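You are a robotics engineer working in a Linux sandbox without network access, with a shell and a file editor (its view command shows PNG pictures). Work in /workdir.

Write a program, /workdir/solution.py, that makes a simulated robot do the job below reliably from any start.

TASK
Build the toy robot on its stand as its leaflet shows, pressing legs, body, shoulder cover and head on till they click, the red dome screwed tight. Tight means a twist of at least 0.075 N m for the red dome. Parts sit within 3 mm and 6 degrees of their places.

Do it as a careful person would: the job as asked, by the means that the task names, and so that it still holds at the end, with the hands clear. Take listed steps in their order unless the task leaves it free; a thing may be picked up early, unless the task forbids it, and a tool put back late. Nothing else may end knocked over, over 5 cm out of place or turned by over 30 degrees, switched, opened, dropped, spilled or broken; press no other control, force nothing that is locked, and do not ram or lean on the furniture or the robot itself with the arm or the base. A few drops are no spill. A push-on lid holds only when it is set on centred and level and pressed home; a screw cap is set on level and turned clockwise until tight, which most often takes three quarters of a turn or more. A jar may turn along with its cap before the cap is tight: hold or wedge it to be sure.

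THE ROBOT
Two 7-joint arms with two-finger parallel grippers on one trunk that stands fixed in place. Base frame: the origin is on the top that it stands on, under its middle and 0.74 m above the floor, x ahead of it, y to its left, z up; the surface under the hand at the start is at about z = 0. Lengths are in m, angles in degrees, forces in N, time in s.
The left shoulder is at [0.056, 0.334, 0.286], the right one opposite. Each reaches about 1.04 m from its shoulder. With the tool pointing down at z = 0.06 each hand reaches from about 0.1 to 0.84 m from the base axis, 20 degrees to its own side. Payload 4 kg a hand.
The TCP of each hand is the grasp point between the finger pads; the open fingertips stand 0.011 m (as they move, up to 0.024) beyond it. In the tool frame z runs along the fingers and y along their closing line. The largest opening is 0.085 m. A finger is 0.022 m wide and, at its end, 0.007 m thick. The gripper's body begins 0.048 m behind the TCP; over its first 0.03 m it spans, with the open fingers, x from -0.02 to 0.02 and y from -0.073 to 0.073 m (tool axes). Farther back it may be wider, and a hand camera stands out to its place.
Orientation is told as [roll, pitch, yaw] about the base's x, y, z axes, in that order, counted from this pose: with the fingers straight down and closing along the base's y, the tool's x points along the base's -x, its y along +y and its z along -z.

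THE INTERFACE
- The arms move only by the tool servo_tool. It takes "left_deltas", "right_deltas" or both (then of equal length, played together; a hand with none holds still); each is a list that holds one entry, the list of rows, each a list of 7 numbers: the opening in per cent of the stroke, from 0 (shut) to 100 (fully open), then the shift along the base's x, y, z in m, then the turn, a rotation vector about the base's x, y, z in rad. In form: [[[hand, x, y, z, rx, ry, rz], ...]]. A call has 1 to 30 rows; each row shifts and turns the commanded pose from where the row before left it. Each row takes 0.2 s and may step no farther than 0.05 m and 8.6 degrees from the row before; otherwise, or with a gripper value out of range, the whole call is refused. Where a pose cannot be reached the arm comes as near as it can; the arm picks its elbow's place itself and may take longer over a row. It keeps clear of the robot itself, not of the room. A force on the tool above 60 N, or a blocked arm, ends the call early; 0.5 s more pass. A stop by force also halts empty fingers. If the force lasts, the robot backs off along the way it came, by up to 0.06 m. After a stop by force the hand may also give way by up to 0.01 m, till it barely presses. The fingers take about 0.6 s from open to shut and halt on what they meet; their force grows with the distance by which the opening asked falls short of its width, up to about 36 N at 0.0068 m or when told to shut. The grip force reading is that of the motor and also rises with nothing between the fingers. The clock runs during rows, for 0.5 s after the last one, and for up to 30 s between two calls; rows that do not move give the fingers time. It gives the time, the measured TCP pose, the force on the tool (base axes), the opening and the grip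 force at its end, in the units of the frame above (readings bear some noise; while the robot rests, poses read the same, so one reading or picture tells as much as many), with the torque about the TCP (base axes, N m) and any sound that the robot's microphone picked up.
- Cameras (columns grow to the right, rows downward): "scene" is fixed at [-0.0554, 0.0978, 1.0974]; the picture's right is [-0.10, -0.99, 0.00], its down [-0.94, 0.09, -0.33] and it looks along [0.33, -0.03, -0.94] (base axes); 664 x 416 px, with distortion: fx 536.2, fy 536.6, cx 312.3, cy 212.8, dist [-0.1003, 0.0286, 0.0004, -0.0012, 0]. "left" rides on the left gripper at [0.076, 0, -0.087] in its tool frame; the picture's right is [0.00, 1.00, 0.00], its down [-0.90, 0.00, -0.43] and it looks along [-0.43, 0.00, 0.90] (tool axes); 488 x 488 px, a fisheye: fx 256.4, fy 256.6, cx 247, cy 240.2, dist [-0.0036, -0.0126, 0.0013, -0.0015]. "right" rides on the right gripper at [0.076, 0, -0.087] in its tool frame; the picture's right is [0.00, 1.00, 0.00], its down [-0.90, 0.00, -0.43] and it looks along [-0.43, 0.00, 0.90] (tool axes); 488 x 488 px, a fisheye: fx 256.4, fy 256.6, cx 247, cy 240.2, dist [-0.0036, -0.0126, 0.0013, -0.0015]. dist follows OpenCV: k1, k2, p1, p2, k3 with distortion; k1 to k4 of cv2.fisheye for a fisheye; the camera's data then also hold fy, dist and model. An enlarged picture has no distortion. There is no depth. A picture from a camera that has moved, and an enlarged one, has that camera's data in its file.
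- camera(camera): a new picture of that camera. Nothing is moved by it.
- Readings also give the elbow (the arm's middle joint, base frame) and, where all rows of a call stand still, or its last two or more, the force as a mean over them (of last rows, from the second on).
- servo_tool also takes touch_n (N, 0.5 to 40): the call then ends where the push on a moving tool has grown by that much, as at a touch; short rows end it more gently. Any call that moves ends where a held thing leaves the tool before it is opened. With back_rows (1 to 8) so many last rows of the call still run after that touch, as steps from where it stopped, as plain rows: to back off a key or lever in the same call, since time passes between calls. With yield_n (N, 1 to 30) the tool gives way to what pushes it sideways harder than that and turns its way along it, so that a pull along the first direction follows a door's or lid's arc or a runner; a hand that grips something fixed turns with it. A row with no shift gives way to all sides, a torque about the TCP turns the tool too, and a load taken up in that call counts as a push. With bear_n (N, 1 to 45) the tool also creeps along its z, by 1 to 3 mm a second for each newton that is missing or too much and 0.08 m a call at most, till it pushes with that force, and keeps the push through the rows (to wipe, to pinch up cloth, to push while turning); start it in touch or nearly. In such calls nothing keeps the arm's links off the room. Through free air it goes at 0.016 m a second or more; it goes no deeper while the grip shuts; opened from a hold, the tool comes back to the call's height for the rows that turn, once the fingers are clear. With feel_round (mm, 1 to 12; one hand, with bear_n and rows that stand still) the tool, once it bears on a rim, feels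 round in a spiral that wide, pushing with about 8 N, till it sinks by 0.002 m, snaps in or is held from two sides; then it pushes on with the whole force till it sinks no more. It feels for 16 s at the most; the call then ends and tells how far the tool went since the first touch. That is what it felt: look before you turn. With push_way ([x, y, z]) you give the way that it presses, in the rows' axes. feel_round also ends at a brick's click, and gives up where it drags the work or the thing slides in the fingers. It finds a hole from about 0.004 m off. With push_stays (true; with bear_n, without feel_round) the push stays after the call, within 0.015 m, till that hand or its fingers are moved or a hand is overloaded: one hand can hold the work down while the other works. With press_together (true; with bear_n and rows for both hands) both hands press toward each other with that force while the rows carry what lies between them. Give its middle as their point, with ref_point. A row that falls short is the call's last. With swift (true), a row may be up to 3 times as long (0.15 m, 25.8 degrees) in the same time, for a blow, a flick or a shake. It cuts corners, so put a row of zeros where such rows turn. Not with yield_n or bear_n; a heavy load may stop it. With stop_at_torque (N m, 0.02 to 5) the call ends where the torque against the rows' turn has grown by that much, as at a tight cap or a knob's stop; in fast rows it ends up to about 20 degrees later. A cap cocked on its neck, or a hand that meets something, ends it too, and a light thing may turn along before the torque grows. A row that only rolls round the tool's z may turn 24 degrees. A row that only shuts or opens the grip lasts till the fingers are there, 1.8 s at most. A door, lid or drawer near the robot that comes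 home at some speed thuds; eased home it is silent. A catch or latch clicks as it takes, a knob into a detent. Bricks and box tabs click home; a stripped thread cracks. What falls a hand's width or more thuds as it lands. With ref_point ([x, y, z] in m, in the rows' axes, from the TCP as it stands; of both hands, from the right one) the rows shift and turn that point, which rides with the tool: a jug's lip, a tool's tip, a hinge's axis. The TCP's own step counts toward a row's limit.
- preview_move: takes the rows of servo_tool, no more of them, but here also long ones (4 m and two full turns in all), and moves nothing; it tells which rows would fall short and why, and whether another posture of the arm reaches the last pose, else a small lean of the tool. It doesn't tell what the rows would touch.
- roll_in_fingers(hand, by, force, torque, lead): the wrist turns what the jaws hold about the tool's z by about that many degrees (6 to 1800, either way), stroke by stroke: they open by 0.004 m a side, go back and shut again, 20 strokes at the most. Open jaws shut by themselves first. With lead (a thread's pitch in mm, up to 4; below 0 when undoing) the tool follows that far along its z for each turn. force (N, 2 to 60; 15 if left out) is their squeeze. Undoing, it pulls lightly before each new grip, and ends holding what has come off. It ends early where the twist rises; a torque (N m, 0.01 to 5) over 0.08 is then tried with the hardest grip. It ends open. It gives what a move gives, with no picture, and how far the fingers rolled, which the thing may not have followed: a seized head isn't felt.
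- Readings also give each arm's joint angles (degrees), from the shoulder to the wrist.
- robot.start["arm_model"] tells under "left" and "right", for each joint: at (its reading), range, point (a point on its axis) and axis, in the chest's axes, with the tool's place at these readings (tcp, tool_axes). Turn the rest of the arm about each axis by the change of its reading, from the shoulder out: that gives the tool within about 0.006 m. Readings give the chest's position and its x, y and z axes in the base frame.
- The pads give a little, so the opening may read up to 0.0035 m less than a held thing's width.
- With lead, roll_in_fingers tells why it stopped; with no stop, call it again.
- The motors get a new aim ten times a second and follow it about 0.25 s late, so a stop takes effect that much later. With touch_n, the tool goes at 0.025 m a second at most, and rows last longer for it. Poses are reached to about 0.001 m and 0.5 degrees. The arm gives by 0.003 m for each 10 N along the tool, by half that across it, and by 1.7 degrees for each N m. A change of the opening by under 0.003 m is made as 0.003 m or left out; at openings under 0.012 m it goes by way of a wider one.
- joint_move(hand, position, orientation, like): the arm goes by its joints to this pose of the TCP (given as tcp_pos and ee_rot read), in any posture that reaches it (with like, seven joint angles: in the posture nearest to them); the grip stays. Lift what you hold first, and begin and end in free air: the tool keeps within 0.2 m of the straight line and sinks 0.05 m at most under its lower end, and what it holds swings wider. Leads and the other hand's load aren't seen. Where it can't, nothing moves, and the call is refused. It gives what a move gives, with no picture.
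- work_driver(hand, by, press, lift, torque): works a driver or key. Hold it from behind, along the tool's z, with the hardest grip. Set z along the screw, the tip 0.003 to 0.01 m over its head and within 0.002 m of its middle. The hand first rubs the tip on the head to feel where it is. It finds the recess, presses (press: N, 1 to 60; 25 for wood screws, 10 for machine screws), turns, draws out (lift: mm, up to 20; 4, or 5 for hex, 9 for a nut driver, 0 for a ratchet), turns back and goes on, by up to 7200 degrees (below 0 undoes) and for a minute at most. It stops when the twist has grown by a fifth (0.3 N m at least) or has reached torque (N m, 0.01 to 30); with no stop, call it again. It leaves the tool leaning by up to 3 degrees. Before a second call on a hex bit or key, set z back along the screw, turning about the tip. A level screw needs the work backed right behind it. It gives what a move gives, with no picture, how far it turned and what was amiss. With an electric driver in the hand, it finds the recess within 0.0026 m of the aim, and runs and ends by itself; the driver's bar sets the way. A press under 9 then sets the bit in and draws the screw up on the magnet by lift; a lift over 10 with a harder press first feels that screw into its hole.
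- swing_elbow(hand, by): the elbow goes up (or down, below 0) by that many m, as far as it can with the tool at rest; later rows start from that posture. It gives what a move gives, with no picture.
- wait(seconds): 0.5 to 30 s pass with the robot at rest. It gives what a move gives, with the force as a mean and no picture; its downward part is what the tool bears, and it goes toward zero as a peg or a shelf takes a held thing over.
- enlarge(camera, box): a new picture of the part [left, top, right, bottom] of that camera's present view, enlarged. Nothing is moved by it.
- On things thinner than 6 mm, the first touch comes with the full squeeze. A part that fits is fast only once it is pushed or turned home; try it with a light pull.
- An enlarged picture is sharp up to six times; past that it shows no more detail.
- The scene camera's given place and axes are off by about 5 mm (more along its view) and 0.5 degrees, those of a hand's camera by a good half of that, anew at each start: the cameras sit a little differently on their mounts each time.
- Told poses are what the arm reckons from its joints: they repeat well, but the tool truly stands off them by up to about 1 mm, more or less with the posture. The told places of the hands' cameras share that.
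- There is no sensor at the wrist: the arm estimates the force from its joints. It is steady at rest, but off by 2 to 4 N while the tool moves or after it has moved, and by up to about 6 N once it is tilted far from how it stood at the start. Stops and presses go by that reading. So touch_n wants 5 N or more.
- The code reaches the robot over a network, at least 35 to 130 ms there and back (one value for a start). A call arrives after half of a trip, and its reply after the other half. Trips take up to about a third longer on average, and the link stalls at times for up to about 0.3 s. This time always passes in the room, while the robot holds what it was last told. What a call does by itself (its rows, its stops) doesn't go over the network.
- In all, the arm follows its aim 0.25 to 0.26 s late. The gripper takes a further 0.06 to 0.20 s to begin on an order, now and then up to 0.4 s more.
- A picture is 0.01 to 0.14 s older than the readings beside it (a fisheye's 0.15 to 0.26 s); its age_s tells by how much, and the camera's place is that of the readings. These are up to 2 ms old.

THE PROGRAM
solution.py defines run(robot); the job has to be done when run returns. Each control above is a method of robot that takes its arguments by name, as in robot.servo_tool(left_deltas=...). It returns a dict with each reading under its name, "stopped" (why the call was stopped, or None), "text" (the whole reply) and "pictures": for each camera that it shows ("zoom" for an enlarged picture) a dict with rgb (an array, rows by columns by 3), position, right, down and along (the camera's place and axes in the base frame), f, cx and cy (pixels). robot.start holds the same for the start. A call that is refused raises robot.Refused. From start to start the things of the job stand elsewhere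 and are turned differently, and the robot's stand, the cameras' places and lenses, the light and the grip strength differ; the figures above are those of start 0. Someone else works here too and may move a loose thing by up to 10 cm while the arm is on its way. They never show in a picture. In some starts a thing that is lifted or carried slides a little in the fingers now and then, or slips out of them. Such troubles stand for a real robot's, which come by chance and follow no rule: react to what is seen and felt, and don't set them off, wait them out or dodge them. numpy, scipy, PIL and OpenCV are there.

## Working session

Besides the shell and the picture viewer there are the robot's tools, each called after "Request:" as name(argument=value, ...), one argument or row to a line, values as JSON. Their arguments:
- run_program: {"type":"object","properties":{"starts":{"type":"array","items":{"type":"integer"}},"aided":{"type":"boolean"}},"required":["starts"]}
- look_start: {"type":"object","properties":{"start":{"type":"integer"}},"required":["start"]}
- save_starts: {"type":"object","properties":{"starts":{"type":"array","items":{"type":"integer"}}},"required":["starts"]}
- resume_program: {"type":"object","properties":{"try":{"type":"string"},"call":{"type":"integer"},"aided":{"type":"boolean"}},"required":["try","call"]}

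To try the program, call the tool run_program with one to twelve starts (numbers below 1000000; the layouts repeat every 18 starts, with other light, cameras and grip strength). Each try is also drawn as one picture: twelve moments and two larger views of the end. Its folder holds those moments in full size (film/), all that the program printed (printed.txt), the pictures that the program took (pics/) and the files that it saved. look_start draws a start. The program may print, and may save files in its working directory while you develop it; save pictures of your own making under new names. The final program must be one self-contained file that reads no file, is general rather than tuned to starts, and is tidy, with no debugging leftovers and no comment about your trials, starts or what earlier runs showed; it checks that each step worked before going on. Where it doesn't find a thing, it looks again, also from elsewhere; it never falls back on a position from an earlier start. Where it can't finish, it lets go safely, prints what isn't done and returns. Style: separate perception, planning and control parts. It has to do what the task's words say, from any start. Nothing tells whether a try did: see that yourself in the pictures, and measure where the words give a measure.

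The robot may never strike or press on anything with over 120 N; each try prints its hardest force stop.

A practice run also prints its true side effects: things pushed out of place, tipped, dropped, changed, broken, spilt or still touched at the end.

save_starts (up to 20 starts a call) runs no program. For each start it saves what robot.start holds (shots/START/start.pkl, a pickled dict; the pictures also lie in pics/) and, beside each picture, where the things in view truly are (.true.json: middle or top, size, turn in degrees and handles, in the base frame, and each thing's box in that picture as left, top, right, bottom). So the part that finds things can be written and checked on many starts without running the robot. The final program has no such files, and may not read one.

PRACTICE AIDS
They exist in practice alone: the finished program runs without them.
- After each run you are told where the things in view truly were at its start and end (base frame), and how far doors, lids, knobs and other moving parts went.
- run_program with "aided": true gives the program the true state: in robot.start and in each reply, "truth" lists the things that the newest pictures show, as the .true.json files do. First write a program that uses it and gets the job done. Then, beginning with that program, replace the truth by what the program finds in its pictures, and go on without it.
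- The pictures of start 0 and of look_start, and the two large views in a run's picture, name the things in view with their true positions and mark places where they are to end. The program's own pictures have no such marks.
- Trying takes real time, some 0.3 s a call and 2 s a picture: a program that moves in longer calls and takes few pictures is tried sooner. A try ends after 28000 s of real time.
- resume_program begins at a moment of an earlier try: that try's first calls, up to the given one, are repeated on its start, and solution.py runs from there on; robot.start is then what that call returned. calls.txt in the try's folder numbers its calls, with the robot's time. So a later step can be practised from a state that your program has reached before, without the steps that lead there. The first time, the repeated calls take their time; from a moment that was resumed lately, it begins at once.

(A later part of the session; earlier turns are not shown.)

Request:
run_program(
  starts=[108,109,110,112,115,117,118,121,123,124],
  aided=true,
)

```text
start 108: the program did not end by itself; ended at 127 s after 94 calls; force stops 0; side effects: none; picture: runs/036_start108/film.png
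truly, at the start (base frame, m): robot stand middle [0.259, 0.104, 0.009], turned -91.0 degrees; robot foot middle [0.194, 0.225, 0.018], turned -91.0 degrees; robot foot middle [0.305, 0.355, 0.021], turned 111.0 degrees; robot hip block middle [0.389, 0.227, 0.023], turned -87.0 degrees; green battery middle [0.464, 0.215, 0.025], turned -154.0 degrees; green battery middle [0.212, 0.322, 0.034], turned 119.0 degrees; robot chest panel middle [0.251, 0.517, 0.009], turned -172.0 degrees; robot arm middle [0.33, -0.204, 0.02], turned -85.0 degrees; robot arm middle [0.433, -0.328, 0.013], turned 111.0 degrees; robot collar middle [0.187, -0.258, 0.005], turned -131.0 degrees; robot antenna middle [0.418, -0.087, 0.037], turned -87.0 degrees; robot antenna middle [0.387, -0.159, 0.037], turned -87.0 degrees; robot leg middle [0.287, 0.299, 0.02], turned 11.0 degrees; robot leg middle [0.335, 0.5, 0.012], turned 62.0 degrees; robot body middle [0.453, 0.392, 0.03], turned -108.0 degrees; robot shoulder cover middle [0.189, -0.034, 0.025], turned -88.0 degrees
truly, at the end (base frame, m): robot stand middle [0.259, 0.104, 0.009], turned -91.0 degrees; robot foot middle [0.194, 0.225, 0.018], turned -91.0 degrees; robot foot middle [0.305, 0.355, 0.021], turned 111.0 degrees; robot hip block middle [0.389, 0.227, 0.023], turned -87.0 degrees; green battery middle [0.464, 0.215, 0.025], turned -154.0 degrees; green battery middle [0.212, 0.322, 0.034], turned 119.0 degrees; robot chest panel middle [0.251, 0.517, 0.009], turned -172.0 degrees; robot arm middle [0.33, -0.204, 0.02], turned -85.0 degrees; robot arm middle [0.433, -0.328, 0.013], turned 111.0 degrees; robot collar middle [0.187, -0.258, 0.005], turned -131.0 degrees; robot antenna middle [0.418, -0.087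, 0.037], turned -87.0 degrees; robot antenna middle [0.387, -0.159, 0.037], turned -87.0 degrees; robot leg middle [0.287, 0.299, 0.02], turned 11.0 degrees; robot leg middle [0.335, 0.5, 0.012], turned 62.0 degrees; robot body middle [0.453, 0.392, 0.03], turned -108.0 degrees; robot shoulder cover middle [0.189, -0.034, 0.025], turned -88.0 degrees

start 109: the program did not end by itself; ended at 106 s after 92 calls; force stops 0; side effects: none; picture: runs/036_start109/film.png
truly, at the start (base frame, m): robot stand middle [0.332, 0.549, 0.009], turned -120.0 degrees; robot foot middle [0.145, 0.7, 0.012], turned 40.0 degrees; robot foot middle [0.215, 0.779, 0.021], turned -31.0 degrees; robot hip block middle [0.336, 0.802, 0.023], turned 5.0 degrees; green battery middle [0.32, 0.849, 0.034], turned -143.0 degrees; green battery middle [0.466, 0.807, 0.007], turned -90.0 degrees; robot chest panel middle [0.173, 0.898, 0.009], turned 177.0 degrees; robot arm middle [0.485, 0.399, 0.025], turned -169.0 degrees; robot arm middle [0.281, 0.237, 0.02], turned -160.0 degrees; robot collar middle [0.307, 0.271, 0.014], turned 8.0 degrees; robot antenna middle [0.41, 0.375, 0.037], turned -90.0 degrees; robot antenna middle [0.375, 0.305, 0.037], turned -90.0 degrees; robot leg middle [0.282, 0.733, 0.02], turned 139.0 degrees; robot leg middle [0.467, 0.729, 0.011], turned -9.0 degrees; robot body middle [0.402, 0.899, 0.037], turned 8.0 degrees; robot shoulder cover middle [0.201, 0.395, 0.029], turned 7.0 degrees
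truly, at the end (base frame, m): robot stand middle [0.332, 0.549, 0.009], turned -120.0 degrees; robot foot middle [0.145, 0.7, 0.012], turned 40.0 degrees; robot foot middle [0.215, 0.779, 0.021], turned -31.0 degrees; robot hip block middle [0.336, 0.802, 0.023], turned 5.0 degrees; green battery middle [0.32, 0.849, 0.034], turned -143.0 degrees; green battery middle [0.466, 0.807, 0.007], turned -90.0 degrees; robot chest panel middle [0.173, 0.898, 0.009], turned 177.0 degrees; robot arm middle [0.485, 0.399, 0.025], turned -169.0 degrees; robot arm middle [0.281, 0.237, 0.02], turned -160.0 degrees; robot collar middle [0.307, 0.271, 0.014], turned 8.0 degrees; robot antenna middle [0.41, 0.375, 0.037], turned -90.0 degrees; robot antenna middle [0.375, 0.305, 0.037], turned -90.0 degrees; robot leg middle [0.282, 0.733, 0.02], turned 139.0 degrees; robot leg middle [0.467, 0.729, 0.011], turned -9.0 degrees; robot body middle [0.402, 0.899, 0.037], turned 8.0 degrees; robot shoulder cover middle [0.201, 0.395, 0.029], turned 7.0 degrees

start 110: the program did not end by itself; ended at 109 s after 92 calls; force stops 0; side effects: none; picture: runs/036_start110/film.png
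truly, at the start (base frame, m): robot stand middle [0.325, 0.54, 0.009], turned -99.0 degrees; robot foot middle [0.096, 0.675, 0.012], turned 174.0 degrees; robot foot middle [0.188, 0.734, 0.017], turned -60.0 degrees; robot hip block middle [0.444, 0.732, 0.022], turned -115.0 degrees; green battery middle [0.457, 0.915, 0.025], turned 13.0 degrees; green battery middle [0.263, 0.765, 0.034], turned -32.0 degrees; robot chest panel middle [0.223, 0.966, 0.009], turned 12.0 degrees; robot arm middle [0.233, 0.175, 0.017], turned -37.0 degrees; robot arm middle [0.391, 0.166, 0.016], turned -146.0 degrees; robot collar middle [0.325, 0.327, 0.014], turned 172.0 degrees; robot antenna middle [0.41, 0.375, 0.037], turned -90.0 degrees; robot antenna middle [0.375, 0.305, 0.037], turned -90.0 degrees; robot leg middle [0.305, 0.735, 0.02], turned 125.0 degrees; robot leg middle [0.461, 0.857, 0.011], turned -78.0 degrees; robot body middle [0.392, 0.86, 0.044], turned -90.0 degrees; robot shoulder cover middle [0.25, 0.385, 0.03], turned -90.0 degrees
truly, at the end (base frame, m): robot stand middle [0.325, 0.54, 0.009], turned -99.0 degrees; robot foot middle [0.096, 0.675, 0.012], turned 174.0 degrees; robot foot middle [0.188, 0.734, 0.017], turned -60.0 degrees; robot hip block middle [0.444, 0.732, 0.022], turned -115.0 degrees; green battery middle [0.457, 0.915, 0.025], turned 13.0 degrees; green battery middle [0.263, 0.765, 0.034], turned -32.0 degrees; robot chest panel middle [0.223, 0.966, 0.009], turned 12.0 degrees; robot arm middle [0.233, 0.175, 0.017], turned -37.0 degrees; robot arm middle [0.391, 0.166, 0.016], turned -146.0 degrees; robot collar middle [0.325, 0.327, 0.014], turned 172.0 degrees; robot antenna middle [0.41, 0.375, 0.037], turned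 -90.0 degrees; robot antenna middle [0.375, 0.305, 0.037], turned -90.0 degrees; robot leg middle [0.305, 0.735, 0.02], turned 125.0 degrees; robot leg middle [0.461, 0.857, 0.011], turned -78.0 degrees; robot body middle [0.392, 0.86, 0.044], turned -90.0 degrees; robot shoulder cover middle [0.25, 0.385, 0.03], turned -90.0 degrees

start 112: the program ran to its end; ended at 2645 s after 1778 calls; force stops 0; side effects: none; picture: runs/036_start112/film.png
truly, at the start (base frame, m): robot stand middle [0.253, 0.053, 0.009], turned -107.0 degrees; robot foot middle [0.265, 0.192, 0.021], turned -135.0 degrees; robot foot middle [0.19, 0.258, 0.017], turned 44.0 degrees; robot hip block middle [0.417, 0.152, 0.021], turned -143.0 degrees; green battery middle [0.457, 0.307, 0.025], turned -47.0 degrees; green battery middle [0.31, 0.262, 0.034], turned -1.0 degrees; robot chest panel middle [0.168, 0.458, 0.009], turned 112.0 degrees; robot arm middle [0.204, -0.191, 0.017], turned -46.0 degrees; robot arm middle [0.44, -0.3, 0.017], turned -75.0 degrees; robot collar middle [0.435, -0.207, 0.014], turned 146.0 degrees; robot antenna middle [0.41, -0.125, 0.037], turned -90.0 degrees; robot antenna middle [0.375, -0.195, 0.037], turned -90.0 degrees; robot leg middle [0.407, 0.221, 0.02], turned 117.0 degrees; robot leg middle [0.288, 0.316, 0.02], turned -169.0 degrees; robot body middle [0.372, 0.318, 0.037], turned -9.0 degrees; robot shoulder cover middle [0.153, -0.109, 0.021], turned -66.0 degrees
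truly, at the end (base frame, m): robot stand middle [0.253, 0.053, 0.009], turned -107.0 degrees; robot foot middle [0.246, 0.03, 0.024], turned -107.0 degrees; robot foot middle [0.26, 0.077, 0.024], turned -107.0 degrees; robot hip block middle [0.26, 0.051, 0.09], turned -106.0 degrees; green battery middle [0.262, 0.032, 0.145], turned -110.0 degrees; green battery middle [0.272, 0.066, 0.145], turned 67.0 degrees; robot chest panel middle [0.227, 0.061, 0.129], turned -106.0 degrees; robot arm middle [0.275, 0.103, 0.117], turned 74.0 degrees; robot arm middle [0.245, -0.001, 0.117], turned -106.0 degrees; robot collar middle [0.26, 0.051, 0.181], turned 28.0 degrees; robot antenna middle [0.267, 0.071, 0.24], turned 28.0 degrees; robot antenna middle [0.254, 0.03, 0.24], turned -56.0 degrees; robot leg middle [0.268, 0.075, 0.056], turned -17.0 degrees; robot leg middle [0.253, 0.027, 0.056], turned -16.0 degrees; robot body middle [0.257, 0.052, 0.129], turned -106.0 degrees; robot shoulder cover middle [0.26, 0.051, 0.177], turned -107.0 degrees
END cpu 194 foot(-1,0,0 t0 y0) foot(0,-0,0 t0 y0) leg(-0,-0,0 t0 y0) leg(-0,-0,0 t0 y1) hip(-0,-1,-0 t0 y1) body(-0,-1,0 t0 y1) battery(-0,-0,-0 t0) battery(-0,-1,-0 t0) panel(-0,-1,0 t2 y1) cover(-0,-1,-0 t0 y0) arm(1,-2,0 t3 y1) arm(-1,0,0 t2 y1) collar(-0,-1,-0 t0) antenna(0,0,-0 t1) antenna(0,-0,-0 t1)

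start 115: the program did not end by itself; ended at 107 s after 93 calls; force stops 0; side effects: none; picture: runs/036_start115/film.png
truly, at the start (base frame, m): robot stand middle [0.235, 0.5, 0.009], turned -90.0 degrees; robot foot middle [0.2, 0.645, 0.021], turned -90.0 degrees; robot foot middle [0.2, 0.705, 0.021], turned -90.0 degrees; robot hip block middle [0.365, 0.651, 0.023], turned -6.0 degrees; green battery middle [0.203, 0.769, 0.034], turned -162.0 degrees; green battery middle [0.32, 0.781, 0.034], turned -23.0 degrees; robot chest panel middle [0.126, 0.774, 0.009], turned -40.0 degrees; robot arm middle [0.308, 0.309, 0.023], turned -6.0 degrees; robot arm middle [0.374, 0.251, 0.02], turned -167.0 degrees; robot collar middle [0.331, 0.391, 0.012], turned 13.0 degrees; robot antenna middle [0.36, 0.325, 0.037], turned -90.0 degrees; robot antenna middle [0.325, 0.255, 0.037], turned -90.0 degrees; robot leg middle [0.293, 0.6, 0.021], turned 71.0 degrees; robot leg middle [0.361, 0.727, 0.02], turned -36.0 degrees; robot body middle [0.359, 0.878, 0.035], turned -21.0 degrees; robot shoulder cover middle [0.184, 0.364, 0.03], turned 29.0 degrees
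truly, at the end (base frame, m): robot stand middle [0.235, 0.5, 0.009], turned -90.0 degrees; robot foot middle [0.2, 0.645, 0.021], turned -90.0 degrees; robot foot middle [0.2, 0.705, 0.021], turned -90.0 degrees; robot hip block middle [0.365, 0.651, 0.023], turned -6.0 degrees; green battery middle [0.203, 0.769, 0.034], turned -162.0 degrees; green battery middle [0.32, 0.781, 0.034], turned -23.0 degrees; robot chest panel middle [0.126, 0.774, 0.009], turned -40.0 degrees; robot arm middle [0.308, 0.309, 0.023], turned -6.0 degrees; robot arm middle [0.374, 0.251, 0.02], turned -167.0 degrees; robot collar middle [0.331, 0.391, 0.012], turned 13.0 degrees; robot antenna middle [0.36, 0.325, 0.037], turned -90.0 degrees; robot antenna middle [0.325, 0.255, 0.037], turned -90.0 degrees; robot leg middle [0.293, 0.6, 0.021], turned 71.0 degrees; robot leg middle [0.361, 0.727, 0.02], turned -36.0 degrees; robot body middle [0.359, 0.878, 0.035], turned -21.0 degrees; robot shoulder cover middle [0.184, 0.364, 0.03], turned 29.0 degrees

start 117: the program ran to its end; ended at 2878 s after 1877 calls; force stops 0; side effects: none; picture: runs/036_start117/film.png
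truly, at the start (base frame, m): robot stand middle [0.271, 0.066, 0.009], turned -84.0 degrees; robot foot middle [0.187, 0.196, 0.017], turned -97.0 degrees; robot foot middle [0.25, 0.255, 0.021], turned -90.0 degrees; robot hip block middle [0.455, 0.192, 0.021], turned 146.0 degrees; green battery middle [0.194, 0.246, 0.025], turned 18.0 degrees; green battery middle [0.385, 0.149, 0.025], turned 179.0 degrees; robot chest panel middle [0.222, 0.328, 0.018], turned -168.0 degrees; robot arm middle [0.364, -0.27, 0.02], turned 169.0 degrees; robot arm middle [0.298, -0.271, 0.02], turned 146.0 degrees; robot collar middle [0.201, -0.234, 0.011], turned -178.0 degrees; robot antenna middle [0.41, -0.125, 0.037], turned -90.0 degrees; robot antenna middle [0.375, -0.195, 0.037], turned -90.0 degrees; robot leg middle [0.433, 0.343, 0.02], turned 26.0 degrees; robot leg middle [0.457, 0.279, 0.011], turned -113.0 degrees; robot body middle [0.367, 0.435, 0.034], turned -27.0 degrees; robot shoulder cover middle [0.236, -0.102, 0.03], turned -8.0 degrees
truly, at the end (base frame, m): robot stand middle [0.271, 0.066, 0.009], turned -84.0 degrees; robot foot middle [0.269, 0.091, 0.024], turned -84.0 degrees; robot foot middle [0.274, 0.042, 0.024], turned -83.0 degrees; robot hip block middle [0.28, 0.068, 0.09], turned 96.0 degrees; green battery middle [0.288, 0.052, 0.145], turned -96.0 degrees; green battery middle [0.285, 0.086, 0.145], turned -132.0 degrees; robot chest panel middle [0.245, 0.064, 0.129], turned -84.0 degrees; robot arm middle [0.274, 0.122, 0.117], turned 96.0 degrees; robot arm middle [0.286, 0.014, 0.117], turned -84.0 degrees; robot collar middle [0.28, 0.069, 0.181], turned 142.0 degrees; robot antenna middle [0.283, 0.046, 0.24], turned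 -114.0 degrees; robot antenna middle [0.278, 0.088, 0.241], turned 27.0 degrees; robot leg middle [0.282, 0.042, 0.056], turned 6.0 degrees; robot leg middle [0.277, 0.092, 0.056], turned 6.0 degrees; robot body middle [0.277, 0.068, 0.129], turned -84.0 degrees; robot shoulder cover middle [0.28, 0.068, 0.177], turned -84.0 degrees
Setback: the foot slipped out of the fingers
Setback: the arm slid in the fingers
Setback: the head slipped out of the fingers
Setback: the head slid in the fingers
END cpu 226 foot(-0,1,0 t0 y0) foot(-1,0,0 t0 y1) leg(0,0,0 t0 y0) leg(-0,1,0 t0 y0) hip(-1,1,-0 t0 y0) body(-1,1,0 t0 y0) battery(-2,0,-0 t0) battery(-1,1,-0 t0) panel(-1,0,0 t2 y0) cover(-1,1,-0 t0 y0) arm(-0,1,0 t3 y0) arm(-2,1,0 t3 y0) collar(-2,1,-0 t0) antenna(-1,2,-0 t1) antenna(1,1,1 t1)

start 118: the program ran to its end; ended at 2963 s after 1988 calls; force stops 0; side effects: none; picture: runs/036_start118/film.png
truly, at the start (base frame, m): robot stand middle [0.292, 0.04, 0.009], turned -96.0 degrees; robot foot middle [0.201, 0.149, 0.017], turned 79.0 degrees; robot foot middle [0.214, 0.259, 0.021], turned 118.0 degrees; robot hip block middle [0.363, 0.237, 0.023], turned -101.0 degrees; green battery middle [0.319, 0.316, 0.034], turned 67.0 degrees; green battery middle [0.47, 0.389, 0.007], turned 86.0 degrees; robot chest panel middle [0.172, 0.364, 0.009], turned 128.0 degrees; robot arm middle [0.295, -0.194, 0.02], turned 43.0 degrees; robot arm middle [0.382, -0.321, 0.018], turned 25.0 degrees; robot collar middle [0.449, -0.216, 0.012], turned -20.0 degrees; robot antenna middle [0.414, -0.127, 0.037], turned -90.0 degrees; robot antenna middle [0.379, -0.197, 0.037], turned -90.0 degrees; robot leg middle [0.31, 0.215, 0.02], turned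 -5.0 degrees; robot leg middle [0.448, 0.232, 0.011], turned 18.0 degrees; robot body middle [0.393, 0.345, 0.044], turned -93.0 degrees; robot shoulder cover middle [0.165, -0.085, 0.021], turned 129.0 degrees
truly, at the end (base frame, m): robot stand middle [0.292, 0.04, 0.009], turned -96.0 degrees; robot foot middle [0.295, 0.065, 0.024], turned -96.0 degrees; robot foot middle [0.29, 0.015, 0.024], turned -96.0 degrees; robot hip block middle [0.301, 0.039, 0.09], turned -96.0 degrees; green battery middle [0.31, 0.055, 0.145], turned -128.0 degrees; green battery middle [0.306, 0.02, 0.145], turned -104.0 degrees; robot chest panel middle [0.266, 0.042, 0.129], turned -96.0 degrees; robot arm middle [0.306, 0.093, 0.117], turned 86.0 degrees; robot arm middle [0.296, -0.016, 0.117], turned -92.0 degrees; robot collar middle [0.301, 0.038, 0.181], turned -9.0 degrees; robot antenna middle [0.298, 0.017, 0.24], turned 4.0 degrees; robot antenna middle [0.303, 0.06, 0.24], turned 89.0 degrees; robot leg middle [0.298, 0.014, 0.056], turned -96.0 degrees; robot leg middle [0.303, 0.064, 0.056], turned -7.0 degrees; robot body middle [0.298, 0.039, 0.129], turned -96.0 degrees; robot shoulder cover middle [0.301, 0.039, 0.177], turned -96.0 degrees
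Setback: the body is not where it should be
Setback: the antenna does not go in
END cpu 226 foot(-0,0,0 t0 y0) foot(0,1,0 t0 y0) leg(0,1,0 t0 y0) leg(-0,0,0 t0 y-1) hip(0,1,-0 t0 y0) body(0,1,0 t0 y0) battery(1,1,-0 t0) battery(1,1,-0 t0) panel(1,0,0 t2 y0) cover(0,1,-0 t0 y0) arm(1,0,0 t2 y2) arm(0,2,0 t1 y4) collar(1,1,-0 t0) antenna(1,0,-0 t1) antenna(1,1,-0 t1)

start 121: the program ran to its end; ended at 2581 s after 1706 calls; force stops 0; side effects: none; picture: runs/036_start121/film.png
truly, at the start (base frame, m): robot stand middle [0.285, 0.05, 0.009], turned -90.0 degrees; robot foot middle [0.253, 0.177, 0.021], turned -28.0 degrees; robot foot middle [0.223, 0.254, 0.021], turned 127.0 degrees; robot hip block middle [0.4, 0.158, 0.022], turned 116.0 degrees; green battery middle [0.344, 0.361, 0.034], turned 115.0 degrees; green battery middle [0.303, 0.187, 0.034], turned 14.0 degrees; robot chest panel middle [0.219, 0.458, 0.006], turned 56.0 degrees; robot arm middle [0.308, -0.215, 0.02], turned -126.0 degrees; robot arm middle [0.435, -0.322, 0.018], turned -42.0 degrees; robot collar middle [0.455, -0.214, 0.01], turned 21.0 degrees; robot antenna middle [0.41, -0.125, 0.037], turned -90.0 degrees; robot antenna middle [0.375, -0.195, 0.037], turned -90.0 degrees; robot leg middle [0.306, 0.268, 0.02], turned 60.0 degrees; robot leg middle [0.407, 0.275, 0.02], turned 127.0 degrees; robot body middle [0.447, 0.433, 0.033], turned 78.0 degrees; robot shoulder cover middle [0.244, -0.079, 0.03], turned 156.0 degrees
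truly, at the end (base frame, m): robot stand middle [0.285, 0.05, 0.009], turned -90.0 degrees; robot foot middle [0.285, 0.075, 0.024], turned -90.0 degrees; robot foot middle [0.285, 0.025, 0.024], turned -90.0 degrees; robot hip block middle [0.293, 0.05, 0.09], turned 91.0 degrees; green battery middle [0.301, 0.033, 0.145], turned 137.0 degrees; green battery middle [0.3, 0.067, 0.145], turned -160.0 degrees; robot chest panel middle [0.259, 0.049, 0.129], turned -89.0 degrees; robot arm middle [0.295, -0.005, 0.117], turned -86.0 degrees; robot arm middle [0.292, 0.104, 0.117], turned 91.0 degrees; robot collar middle [0.294, 0.05, 0.181], turned 173.0 degrees; robot antenna middle [0.294, 0.071, 0.24], turned 72.0 degrees; robot antenna middle [0.294, 0.028, 0.24], turned -108.0 degrees; robot leg middle [0.293, 0.025, 0.056], turned 1.0 degrees; robot leg middle [0.293, 0.075, 0.056], turned 0.0 degrees; robot body middle [0.29, 0.05, 0.129], turned -89.0 degrees; robot shoulder cover middle [0.293, 0.05, 0.177], turned -89.0 degrees
END cpu 215 foot(0,-0,0 t0 y0) foot(0,0,0 t0 y0) leg(0,-0,0 t0 y1) leg(0,-0,0 t0 y0) hip(0,-0,-0 t0 y1) body(0,-0,0 t0 y1) battery(-0,1,-0 t0) battery(1,-0,-0 t0) panel(1,1,0 t2 y1) cover(0,-0,-0 t0 y1) arm(-0,2,0 t1 y4) arm(1,-1,0 t3 y1) collar(0,1,-0 t0) antenna(1,1,-0 t0) antenna(0,1,-0 t0)

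start 123: the program ran to its end; ended at 2664 s after 1634 calls; force stops 0; side effects: none; picture: runs/036_start123/film.png
truly, at the start (base frame, m): robot stand middle [0.227, 0.537, 0.009], turned 12.0 degrees; robot foot middle [0.172, 0.707, 0.012], turned 63.0 degrees; robot foot middle [0.272, 0.763, 0.021], turned 40.0 degrees; robot hip block middle [0.45, 0.675, 0.02], turned -83.0 degrees; green battery middle [0.288, 0.819, 0.034], turned 153.0 degrees; green battery middle [0.3, 0.886, 0.034], turned -67.0 degrees; robot chest panel middle [0.158, 0.893, 0.009], turned -29.0 degrees; robot arm middle [0.277, 0.302, 0.02], turned -22.0 degrees; robot arm middle [0.415, 0.264, 0.02], turned 93.0 degrees; robot collar middle [0.199, 0.18, 0.005], turned -101.0 degrees; robot antenna middle [0.423, 0.382, 0.037], turned -89.0 degrees; robot antenna middle [0.389, 0.311, 0.037], turned -89.0 degrees; robot leg middle [0.334, 0.703, 0.042], turned -90.0 degrees; robot leg middle [0.21, 0.82, 0.02], turned 175.0 degrees; robot body middle [0.448, 0.879, 0.034], turned -60.0 degrees; robot shoulder cover middle [0.228, 0.392, 0.03], turned 93.0 degrees
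truly, at the end (base frame, m): robot stand middle [0.227, 0.537, 0.009], turned 12.0 degrees; robot foot middle [0.203, 0.533, 0.024], turned 11.0 degrees; robot foot middle [0.252, 0.542, 0.024], turned 12.0 degrees; robot hip block middle [0.226, 0.546, 0.09], turned -169.0 degrees; green battery middle [0.241, 0.556, 0.145], turned 53.0 degrees; green battery middle [0.207, 0.549, 0.145], turned -120.0 degrees; robot chest panel middle [0.233, 0.512, 0.129], turned 11.0 degrees; robot arm middle [0.278, 0.556, 0.117], turned 11.0 degrees; robot arm middle [0.173, 0.535, 0.117], turned -169.0 degrees; robot collar middle [0.226, 0.546, 0.181], turned 27.0 degrees; robot antenna middle [0.247, 0.55, 0.24], turned -145.0 degrees; robot antenna middle [0.205, 0.541, 0.24], turned 129.0 degrees; robot leg middle [0.25, 0.55, 0.056], turned -79.0 degrees; robot leg middle [0.201, 0.541, 0.056], turned 101.0 degrees; robot body middle [0.226, 0.543, 0.129], turned 11.0 degrees; robot shoulder cover middle [0.226, 0.546, 0.177], turned 11.0 degrees
Setback: the body slipped out of the fingers
Setback: the body slid in the fingers
Setback: the arm slipped out of the fingers
END cpu 205 foot(1,1,0 t0 y-1) foot(0,-0,0 t0 y0) leg(0,-0,0 t0 y-1) leg(0,1,0 t0 y-1) hip(1,1,0 t0 y-1) body(0,1,0 t0 y-1) battery(0,1,0 t0) battery(0,1,0 t0) panel(1,1,0 t2 y-1) cover(1,1,0 t0 y-1) arm(-1,-0,0 t3 y-1) arm(2,1,0 t3 y-1) collar(1,1,0 t0) antenna(1,1,0 t0) antenna(1,0,0 t0)

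start 124: the program did not end by itself; ended at 108 s after 94 calls; force stops 0; side effects: none; picture: runs/036_start124/film.png
truly, at the start (base frame, m): robot stand middle [0.299, 0.517, 0.009], turned 171.0 degrees; robot foot middle [0.142, 0.648, 0.018], turned 54.0 degrees; robot foot middle [0.214, 0.744, 0.021], turned -72.0 degrees; robot hip block middle [0.387, 0.674, 0.023], turned 16.0 degrees; green battery middle [0.346, 0.735, 0.034], turned -156.0 degrees; green battery middle [0.414, 0.789, 0.025], turned 160.0 degrees; robot chest panel middle [0.107, 0.829, 0.009], turned -117.0 degrees; robot arm middle [0.172, 0.231, 0.017], turned -66.0 degrees; robot arm middle [0.285, 0.321, 0.02], turned 137.0 degrees; robot collar middle [0.136, 0.137, 0.005], turned -169.0 degrees; robot antenna middle [0.373, 0.323, 0.037], turned -91.0 degrees; robot antenna middle [0.337, 0.253, 0.037], turned -91.0 degrees; robot leg middle [0.313, 0.642, 0.02], turned -70.0 degrees; robot leg middle [0.274, 0.77, 0.02], turned 0.0 degrees; robot body middle [0.392, 0.901, 0.029], turned 153.0 degrees; robot shoulder cover middle [0.203, 0.359, 0.03], turned -61.0 degrees
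truly, at the end (base frame, m): robot stand middle [0.299, 0.517, 0.009], turned 171.0 degrees; robot foot middle [0.142, 0.648, 0.018], turned 54.0 degrees; robot foot middle [0.214, 0.744, 0.021], turned -72.0 degrees; robot hip block middle [0.387, 0.674, 0.023], turned 16.0 degrees; green battery middle [0.346, 0.735, 0.034], turned -156.0 degrees; green battery middle [0.414, 0.789, 0.025], turned 160.0 degrees; robot chest panel middle [0.107, 0.829, 0.009], turned -117.0 degrees; robot arm middle [0.172, 0.231, 0.017], turned -66.0 degrees; robot arm middle [0.285, 0.321, 0.02], turned 137.0 degrees; robot collar middle [0.136, 0.137, 0.005], turned -169.0 degrees; robot antenna middle [0.373, 0.323, 0.037], turned -91.0 degrees; robot antenna middle [0.337, 0.253, 0.037], turned -91.0 degrees; robot leg middle [0.313, 0.642, 0.02], turned -70.0 degrees; robot leg middle [0.274, 0.77, 0.02], turned 0.0 degrees; robot body middle [0.392, 0.901, 0.029], turned 153.0 degrees; robot shoulder cover middle [0.203, 0.359, 0.03], turned -61.0 degrees
```

```bash
cd /workdir; ls runs | tail -20; ls runs/036_start108 | head -30; cat runs/036_start108/printed.txt | tail -20; tail -20 runs/036_start108/log.txt; tail -5 runs/036_start108/calls.txt; ps aux | head -30; free -m
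```

```text
031_start35
032_start3
033_start3
034_start3
035_start3
035_start32
035_start35
035_start5
035_start6
035_start8
036_start108
036_start109
036_start110
036_start112
036_start115
036_start117
036_start118
036_start121
036_start123
036_start124
calls.txt
film
film.png
log.txt
pics
printed.txt
solution.py
90 126.1 s wait
91 126.2 s enlarge
92 126.3 s enlarge
93 126.5 s enlarge
94 126.6 s enlarge
USER       PID %CPU %MEM    VSZ   RSS TTY      STAT START   TIME COMMAND
root         1  0.5  0.3  67220 14224 ?        S<Ll Dec26   3:25 /process_api --firecracker-init --addr 0.0.0.0:2024 --max-ws-buffer-size 32768 --block-local-connections --log-vsock-port 5002 --control-vsock-port 5001 --listen-vsock-port 2024 --tcp-readiness-only --auth-required
root         2  0.0  0.0      0     0 ?        S    Dec26   0:00 [kthreadd]
root         3  0.0  0.0      0     0 ?        S    Dec26   0:00 [pool_workqueue_release]
root         4  0.0  0.0      0     0 ?        I<   Dec26   0:00 [kworker/R-rcu_gp]
root         5  0.0  0.0      0     0 ?        I<   Dec26   0:00 [kworker/R-sync_wq]
root         6  0.0  0.0      0     0 ?        I<   Dec26   0:00 [kworker/R-kvfree_rcu_reclaim]
root         7  0.0  0.0      0     0 ?        I<   Dec26   0:00 [kworker/R-slub_flushwq]
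root         8  0.0  0.0      0     0 ?        I<   Dec26   0:00 [kworker/R-netns]
root        10  0.0  0.0      0     0 ?        I<   Dec26   0:00 [kworker/0:0H-kblockd]
root        13  0.0  0.0      0     0 ?        I<   Dec26   0:00 [kworker/R-mm_percpu_wq]
root        14  0.0  0.0      0     0 ?        S    Dec26   0:00 [ksoftirqd/0]
root        15  0.0  0.0      0     0 ?        I    Dec26   0:06 [rcu_preempt]
root        16  0.0  0.0      0     0 ?        S    Dec26   0:00 [rcu_exp_par_gp_kthread_worker/0]
root        17  0.0  0.0      0     0 ?        S    Dec26   0:00 [rcu_exp_gp_kthread_worker]
root        18  0.0  0.0      0     0 ?        S    Dec26   0:00 [migration/0]
root        19  0.0  0.0      0     0 ?        I<   Dec26   0:00 [kworker/R-vmap_drain]
root        20  0.0  0.0      0     0 ?        I<   Dec26   0:00 [kworker/R-vmap_drain_helpers]
root        21  0.0  0.0      0     0 ?        S    Dec26   0:00 [cpuhp/0]
root        22  0.0  0.0      0     0 ?        S    Dec26   0:00 [cpuhp/1]
root        23  0.0  0.0      0     0 ?        S    Dec26   0:00 [migration/1]
root        24  0.0  0.0      0     0 ?        S    Dec26   0:00 [ksoftirqd/1]
root        26  0.0  0.0      0     0 ?        I<   Dec26   0:00 [kworker/1:0H-kblockd]
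root        27  0.0  0.0      0     0 ?        S    Dec26   0:00 [kdevtmpfs]
root        28  0.0  0.0      0     0 ?        I<   Dec26   0:00 [kworker/R-inet_frag_wq]
root        29  0.0  0.0      0     0 ?        I    Dec26   0:00 [rcu_tasks_kthread]
root        30  0.0  0.0      0     0 ?        I    Dec26   0:00 [rcu_tasks_rude_kthread]
root        31  0.0  0.0      0     0 ?        I<   Dec26   0:00 [kworker/R-cgroup_pidlist_destroy]
root        32  0.0  0.0      0     0 ?        S    Dec26   0:00 [kauditd]
root        33  0.0  0.0      0     0 ?        S<   Dec26   0:00 [pr/ttyS0]
               total        used        free      shared  buff/cache   available
Mem:            3984         377        3206          13         652        3606
Swap:              0           0           0
```

```bash
cd /workdir; for s in 108 109 110 115 124; do echo == $s; wc runs/036_start$s/*.txt; tail -3 runs/036_start$s/calls.txt; ls -la --time-style=full-iso runs/036_start$s | head; done; head -20 runs/036_start112/log.txt; sed -n 88,100p runs/036_start112/calls.txt; dmesg | tail -20
```

```text
== 108
  94  376 1723 runs/036_start108/calls.txt
   0    0    0 runs/036_start108/log.txt
   0    0    0 runs/036_start108/printed.txt
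  94  376 1723 total
92 126.3 s enlarge
93 126.5 s enlarge
94 126.6 s enlarge
total 1652
drwxr-xr-x  4 agent agent    4096 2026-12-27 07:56:21.348780402 +0000 .
drwxr-xr-x 79 agent agent    4096 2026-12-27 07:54:23.139192416 +0000 ..
-rw-r--r--  1 agent agent    1723 1970-01-01 00:00:00.000000000 +0000 calls.txt
drwxr-xr-x  2 agent agent    4096 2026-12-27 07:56:20.808780382 +0000 film
-rw-r--r--  1 agent agent 1510177 1970-01-01 00:00:00.000000000 +0000 film.png
-rw-r--r--  1 agent agent       0 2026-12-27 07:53:44.464774668 +0000 log.txt
drwxr-xr-x  2 agent agent    4096 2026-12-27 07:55:23.374651455 +0000 pics
-rw-r--r--  1 agent agent       0 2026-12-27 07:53:43.841459078 +0000 printed.txt
-rw-r--r--  1 agent agent  156557 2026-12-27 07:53:43.503375018 +0000 solution.py
== 109
  92  368 1652 runs/036_start109/calls.txt
   0    0    0 runs/036_start109/log.txt
   0    0    0 runs/036_start109/printed.txt
  92  368 1652 total
90 106.3 s enlarge
91 106.3 s enlarge
92 106.4 s enlarge
total 1492
drwxr-xr-x  4 agent agent    4096 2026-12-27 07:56:52.360781536 +0000 .
drwxr-xr-x 79 agent agent    4096 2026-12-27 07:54:23.139192416 +0000 ..
-rw-r--r--  1 agent agent    1652 1970-01-01 00:00:00.000000000 +0000 calls.txt
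drwxr-xr-x  2 agent agent    4096 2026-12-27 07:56:51.624781509 +0000 film
-rw-r--r--  1 agent agent 1344311 1970-01-01 00:00:00.000000000 +0000 film.png
-rw-r--r--  1 agent agent       0 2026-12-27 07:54:01.256775282 +0000 log.txt
drwxr-xr-x  2 agent agent    4096 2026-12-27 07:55:28.744429535 +0000 pics
-rw-r--r--  1 agent agent       0 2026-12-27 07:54:00.644775259 +0000 printed.txt
-rw-r--r--  1 agent agent  156557 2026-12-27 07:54:00.322455826 +0000 solution.py
== 110
  92  368 1657 runs/036_start110/calls.txt
   0    0    0 runs/036_start110/log.txt
   0    0    0 runs/036_start110/printed.txt
  92  368 1657 total
90 108.7 s enlarge
91 108.8 s enlarge
92 108.9 s enlarge
total 1400
drwxr-xr-x  4 agent agent    4096 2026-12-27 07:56:10.112779991 +0000 .
drwxr-xr-x 79 agent agent    4096 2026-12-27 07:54:23.139192416 +0000 ..
-rw-r--r--  1 agent agent    1657 1970-01-01 00:00:00.000000000 +0000 calls.txt
drwxr-xr-x  2 agent agent    4096 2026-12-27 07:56:09.028779952 +0000 film
-rw-r--r--  1 agent agent 1249629 1970-01-01 00:00:00.000000000 +0000 film.png
-rw-r--r--  1 agent agent       0 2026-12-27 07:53:44.240774660 +0000 log.txt
drwxr-xr-x  2 agent agent    4096 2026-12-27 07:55:17.547158073 +0000 pics
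-rw-r--r--  1 agent agent       0 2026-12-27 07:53:43.727405035 +0000 printed.txt
-rw-r--r--  1 agent agent  156557 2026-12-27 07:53:43.383044425 +0000 solution.py
== 115
  93  372 1673 runs/036_start115/calls.txt
   0    0    0 runs/036_start115/log.txt
   0    0    0 runs/036_start115/printed.txt
  93  372 1673 total
91 106.4 s enlarge
92 106.5 s enlarge
93 106.5 s enlarge
total 1504
drwxr-xr-x  4 agent agent    4096 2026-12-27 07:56:02.124779699 +0000 .
drwxr-xr-x 79 agent agent    4096 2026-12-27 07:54:23.139192416 +0000 ..
-rw-r--r--  1 agent agent    1673 1970-01-01 00:00:00.000000000 +0000 calls.txt
drwxr-xr-x  2 agent agent    4096 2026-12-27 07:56:01.092779662 +0000 film
-rw-r--r--  1 agent agent 1359673 1970-01-01 00:00:00.000000000 +0000 film.png
-rw-r--r--  1 agent agent       0 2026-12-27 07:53:43.692774640 +0000 log.txt
drwxr-xr-x  2 agent agent    4096 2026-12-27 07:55:15.471130306 +0000 pics
-rw-r--r--  1 agent agent       0 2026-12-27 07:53:43.261570413 +0000 printed.txt
-rw-r--r--  1 agent agent  156557 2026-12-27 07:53:42.844123477 +0000 solution.py
== 124
  94  376 1694 runs/036_start124/calls.txt
   0    0    0 runs/036_start124/log.txt
   0    0    0 runs/036_start124/printed.txt
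  94  376 1694 total
92 107.4 s enlarge
93 107.5 s enlarge
94 107.5 s enlarge
total 1604
drwxr-xr-x  4 agent agent    4096 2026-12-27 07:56:43.356781206 +0000 .
drwxr-xr-x 79 agent agent    4096 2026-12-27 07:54:23.139192416 +0000 ..
-rw-r--r--  1 agent agent    1694 1970-01-01 00:00:00.000000000 +0000 calls.txt
drwxr-xr-x  2 agent agent    4096 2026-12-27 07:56:42.584781178 +0000 film
-rw-r--r--  1 agent agent 1458458 1970-01-01 00:00:00.000000000 +0000 film.png
-rw-r--r--  1 agent agent       0 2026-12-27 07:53:44.552774671 +0000 log.txt
drwxr-xr-x  2 agent agent    4096 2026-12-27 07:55:18.724338492 +0000 pics
-rw-r--r--  1 agent agent       0 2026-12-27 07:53:43.977992570 +0000 printed.txt
-rw-r--r--  1 agent agent  156557 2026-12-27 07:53:43.644818480 +0000 solution.py
[107 169s] leaflet 1 [(array([0.52, 0.05, 0.01]), np.float64(0.40330390672038946))]
[132 216s] survey 2 post:100 slot:100 stan:43 body:64 cove:72 hip:63 foot:61 foot:61 pane:56 coll:67 ante:53 ante:52 head:60 arm:61 arm:63 dome:60 batt:52 batt:48 leg:70 leg:65 leaf:40 [ 0.59  0.62 -2.03 -0.3  -0.04 -0.11] [ 1.22 -1.64  2.51 -0.09  0.14 -0.36]
[132 216s] ===== foot cpu 35
[140 236s] examine foot 3 2 [ 0.97 -0.2  -0.09] [-0.77  0.05  0.28] share 0.77 truth-est [-0.46 -0.67 -0.61] tilt 11 yaw 44.0
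[153 260s] take foot 4 3 [ 0.06 -0.5   0.12] [ 0.09  0.15 -0.15] share 0.74 truth-est [-0.51 -0.17 -0.74] tilt 11 yaw 44.0 right tilt 23 w 32
[158 267s] gripped 0.0319 0.032 [0.17 0.58 0.13] [-0.21  0.25  0.35]
[160 269s] hold foot 5 [-0.41 -0.38 -0.26] [-0.   -0.01  0.  ] share 0.72 truth-est [-1.03 -0.   -1.07] tilt 11 yaw 44.0
[163 280s] placing stand [259.97  77.39  12.  ] drop 0 tilt 30
[165 281s] follow 151 0.87 []
[165 281s] hold foot 6 [-0.05  0.39 -0.06] [-0.03 -0.22  0.14] share 0.87 truth-est [-0.17 -0.03 -0.56] tilt 1 yaw -106.0
[173 289s] host stand 7 2 [-0.01  0.37  0.36] [-0.09  0.33 -0.16] share 0.57 truth-est [ 0.16 -0.79 -0.36] tilt 0 yaw -107.0
[176 292s] follow 151 0.8 []
[176 292s] hold foot 8 [0.26 0.04 0.16] [ 0. -0. -0.] share 0.80 truth-est [ 0.04 -0.61  0.14] tilt 0 yaw -106.0
[176 292s] host stand 9 3 [-0.02  0.04  0.06] [-0.01 -0.01  0.1 ] share 0.55 truth-est [ 0.18 -0.83 -0.42] tilt 0 yaw -107.0
[180 299s] probe [-0. -0.] [-0.25 -0.01  0.23] entry 6.0 shown 0.64
[192 310s] seated foot 10 3 [-0.59  0.14  0.62] [0.37 0.67 0.19] share 0.74 truth-est [ 0.58  0.06 -0.96] tilt 0 yaw -107.0
[192 310s] ===== foot cpu 40
[200 326s] examine foot 11 2 [ 0.68 -0.18  0.26] [-0.53  0.59 -0.16] share 0.73 truth-est [-0.5  -0.23 -0.42] tilt 0 yaw -135.0
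[211 340s] take foot 12 3 [-0.18  0.16 -0.18] [ 0.08 -0.02  0.08] share 0.64 truth-est [-0.33 -0.39 -0.24] tilt 0 yaw -135.0 right tilt 1 w 34
[216 347s] gripped 0.0341 0.034 [-0.38 -0.31 -0.89] [ 0.09 -0.21 -0.23]
88 124.4 s joint_move
89 125.5 s wait
90 125.7 s enlarge
91 125.8 s enlarge
92 125.9 s enlarge
93 126.0 s enlarge
94 154.3 s joint_move
95 156.8 s joint_move
96 159.2 s joint_move
97 160.3 s wait
98 160.4 s enlarge
99 160.5 s enlarge
100 160.6 s enlargebash: dmesg: command not found
```

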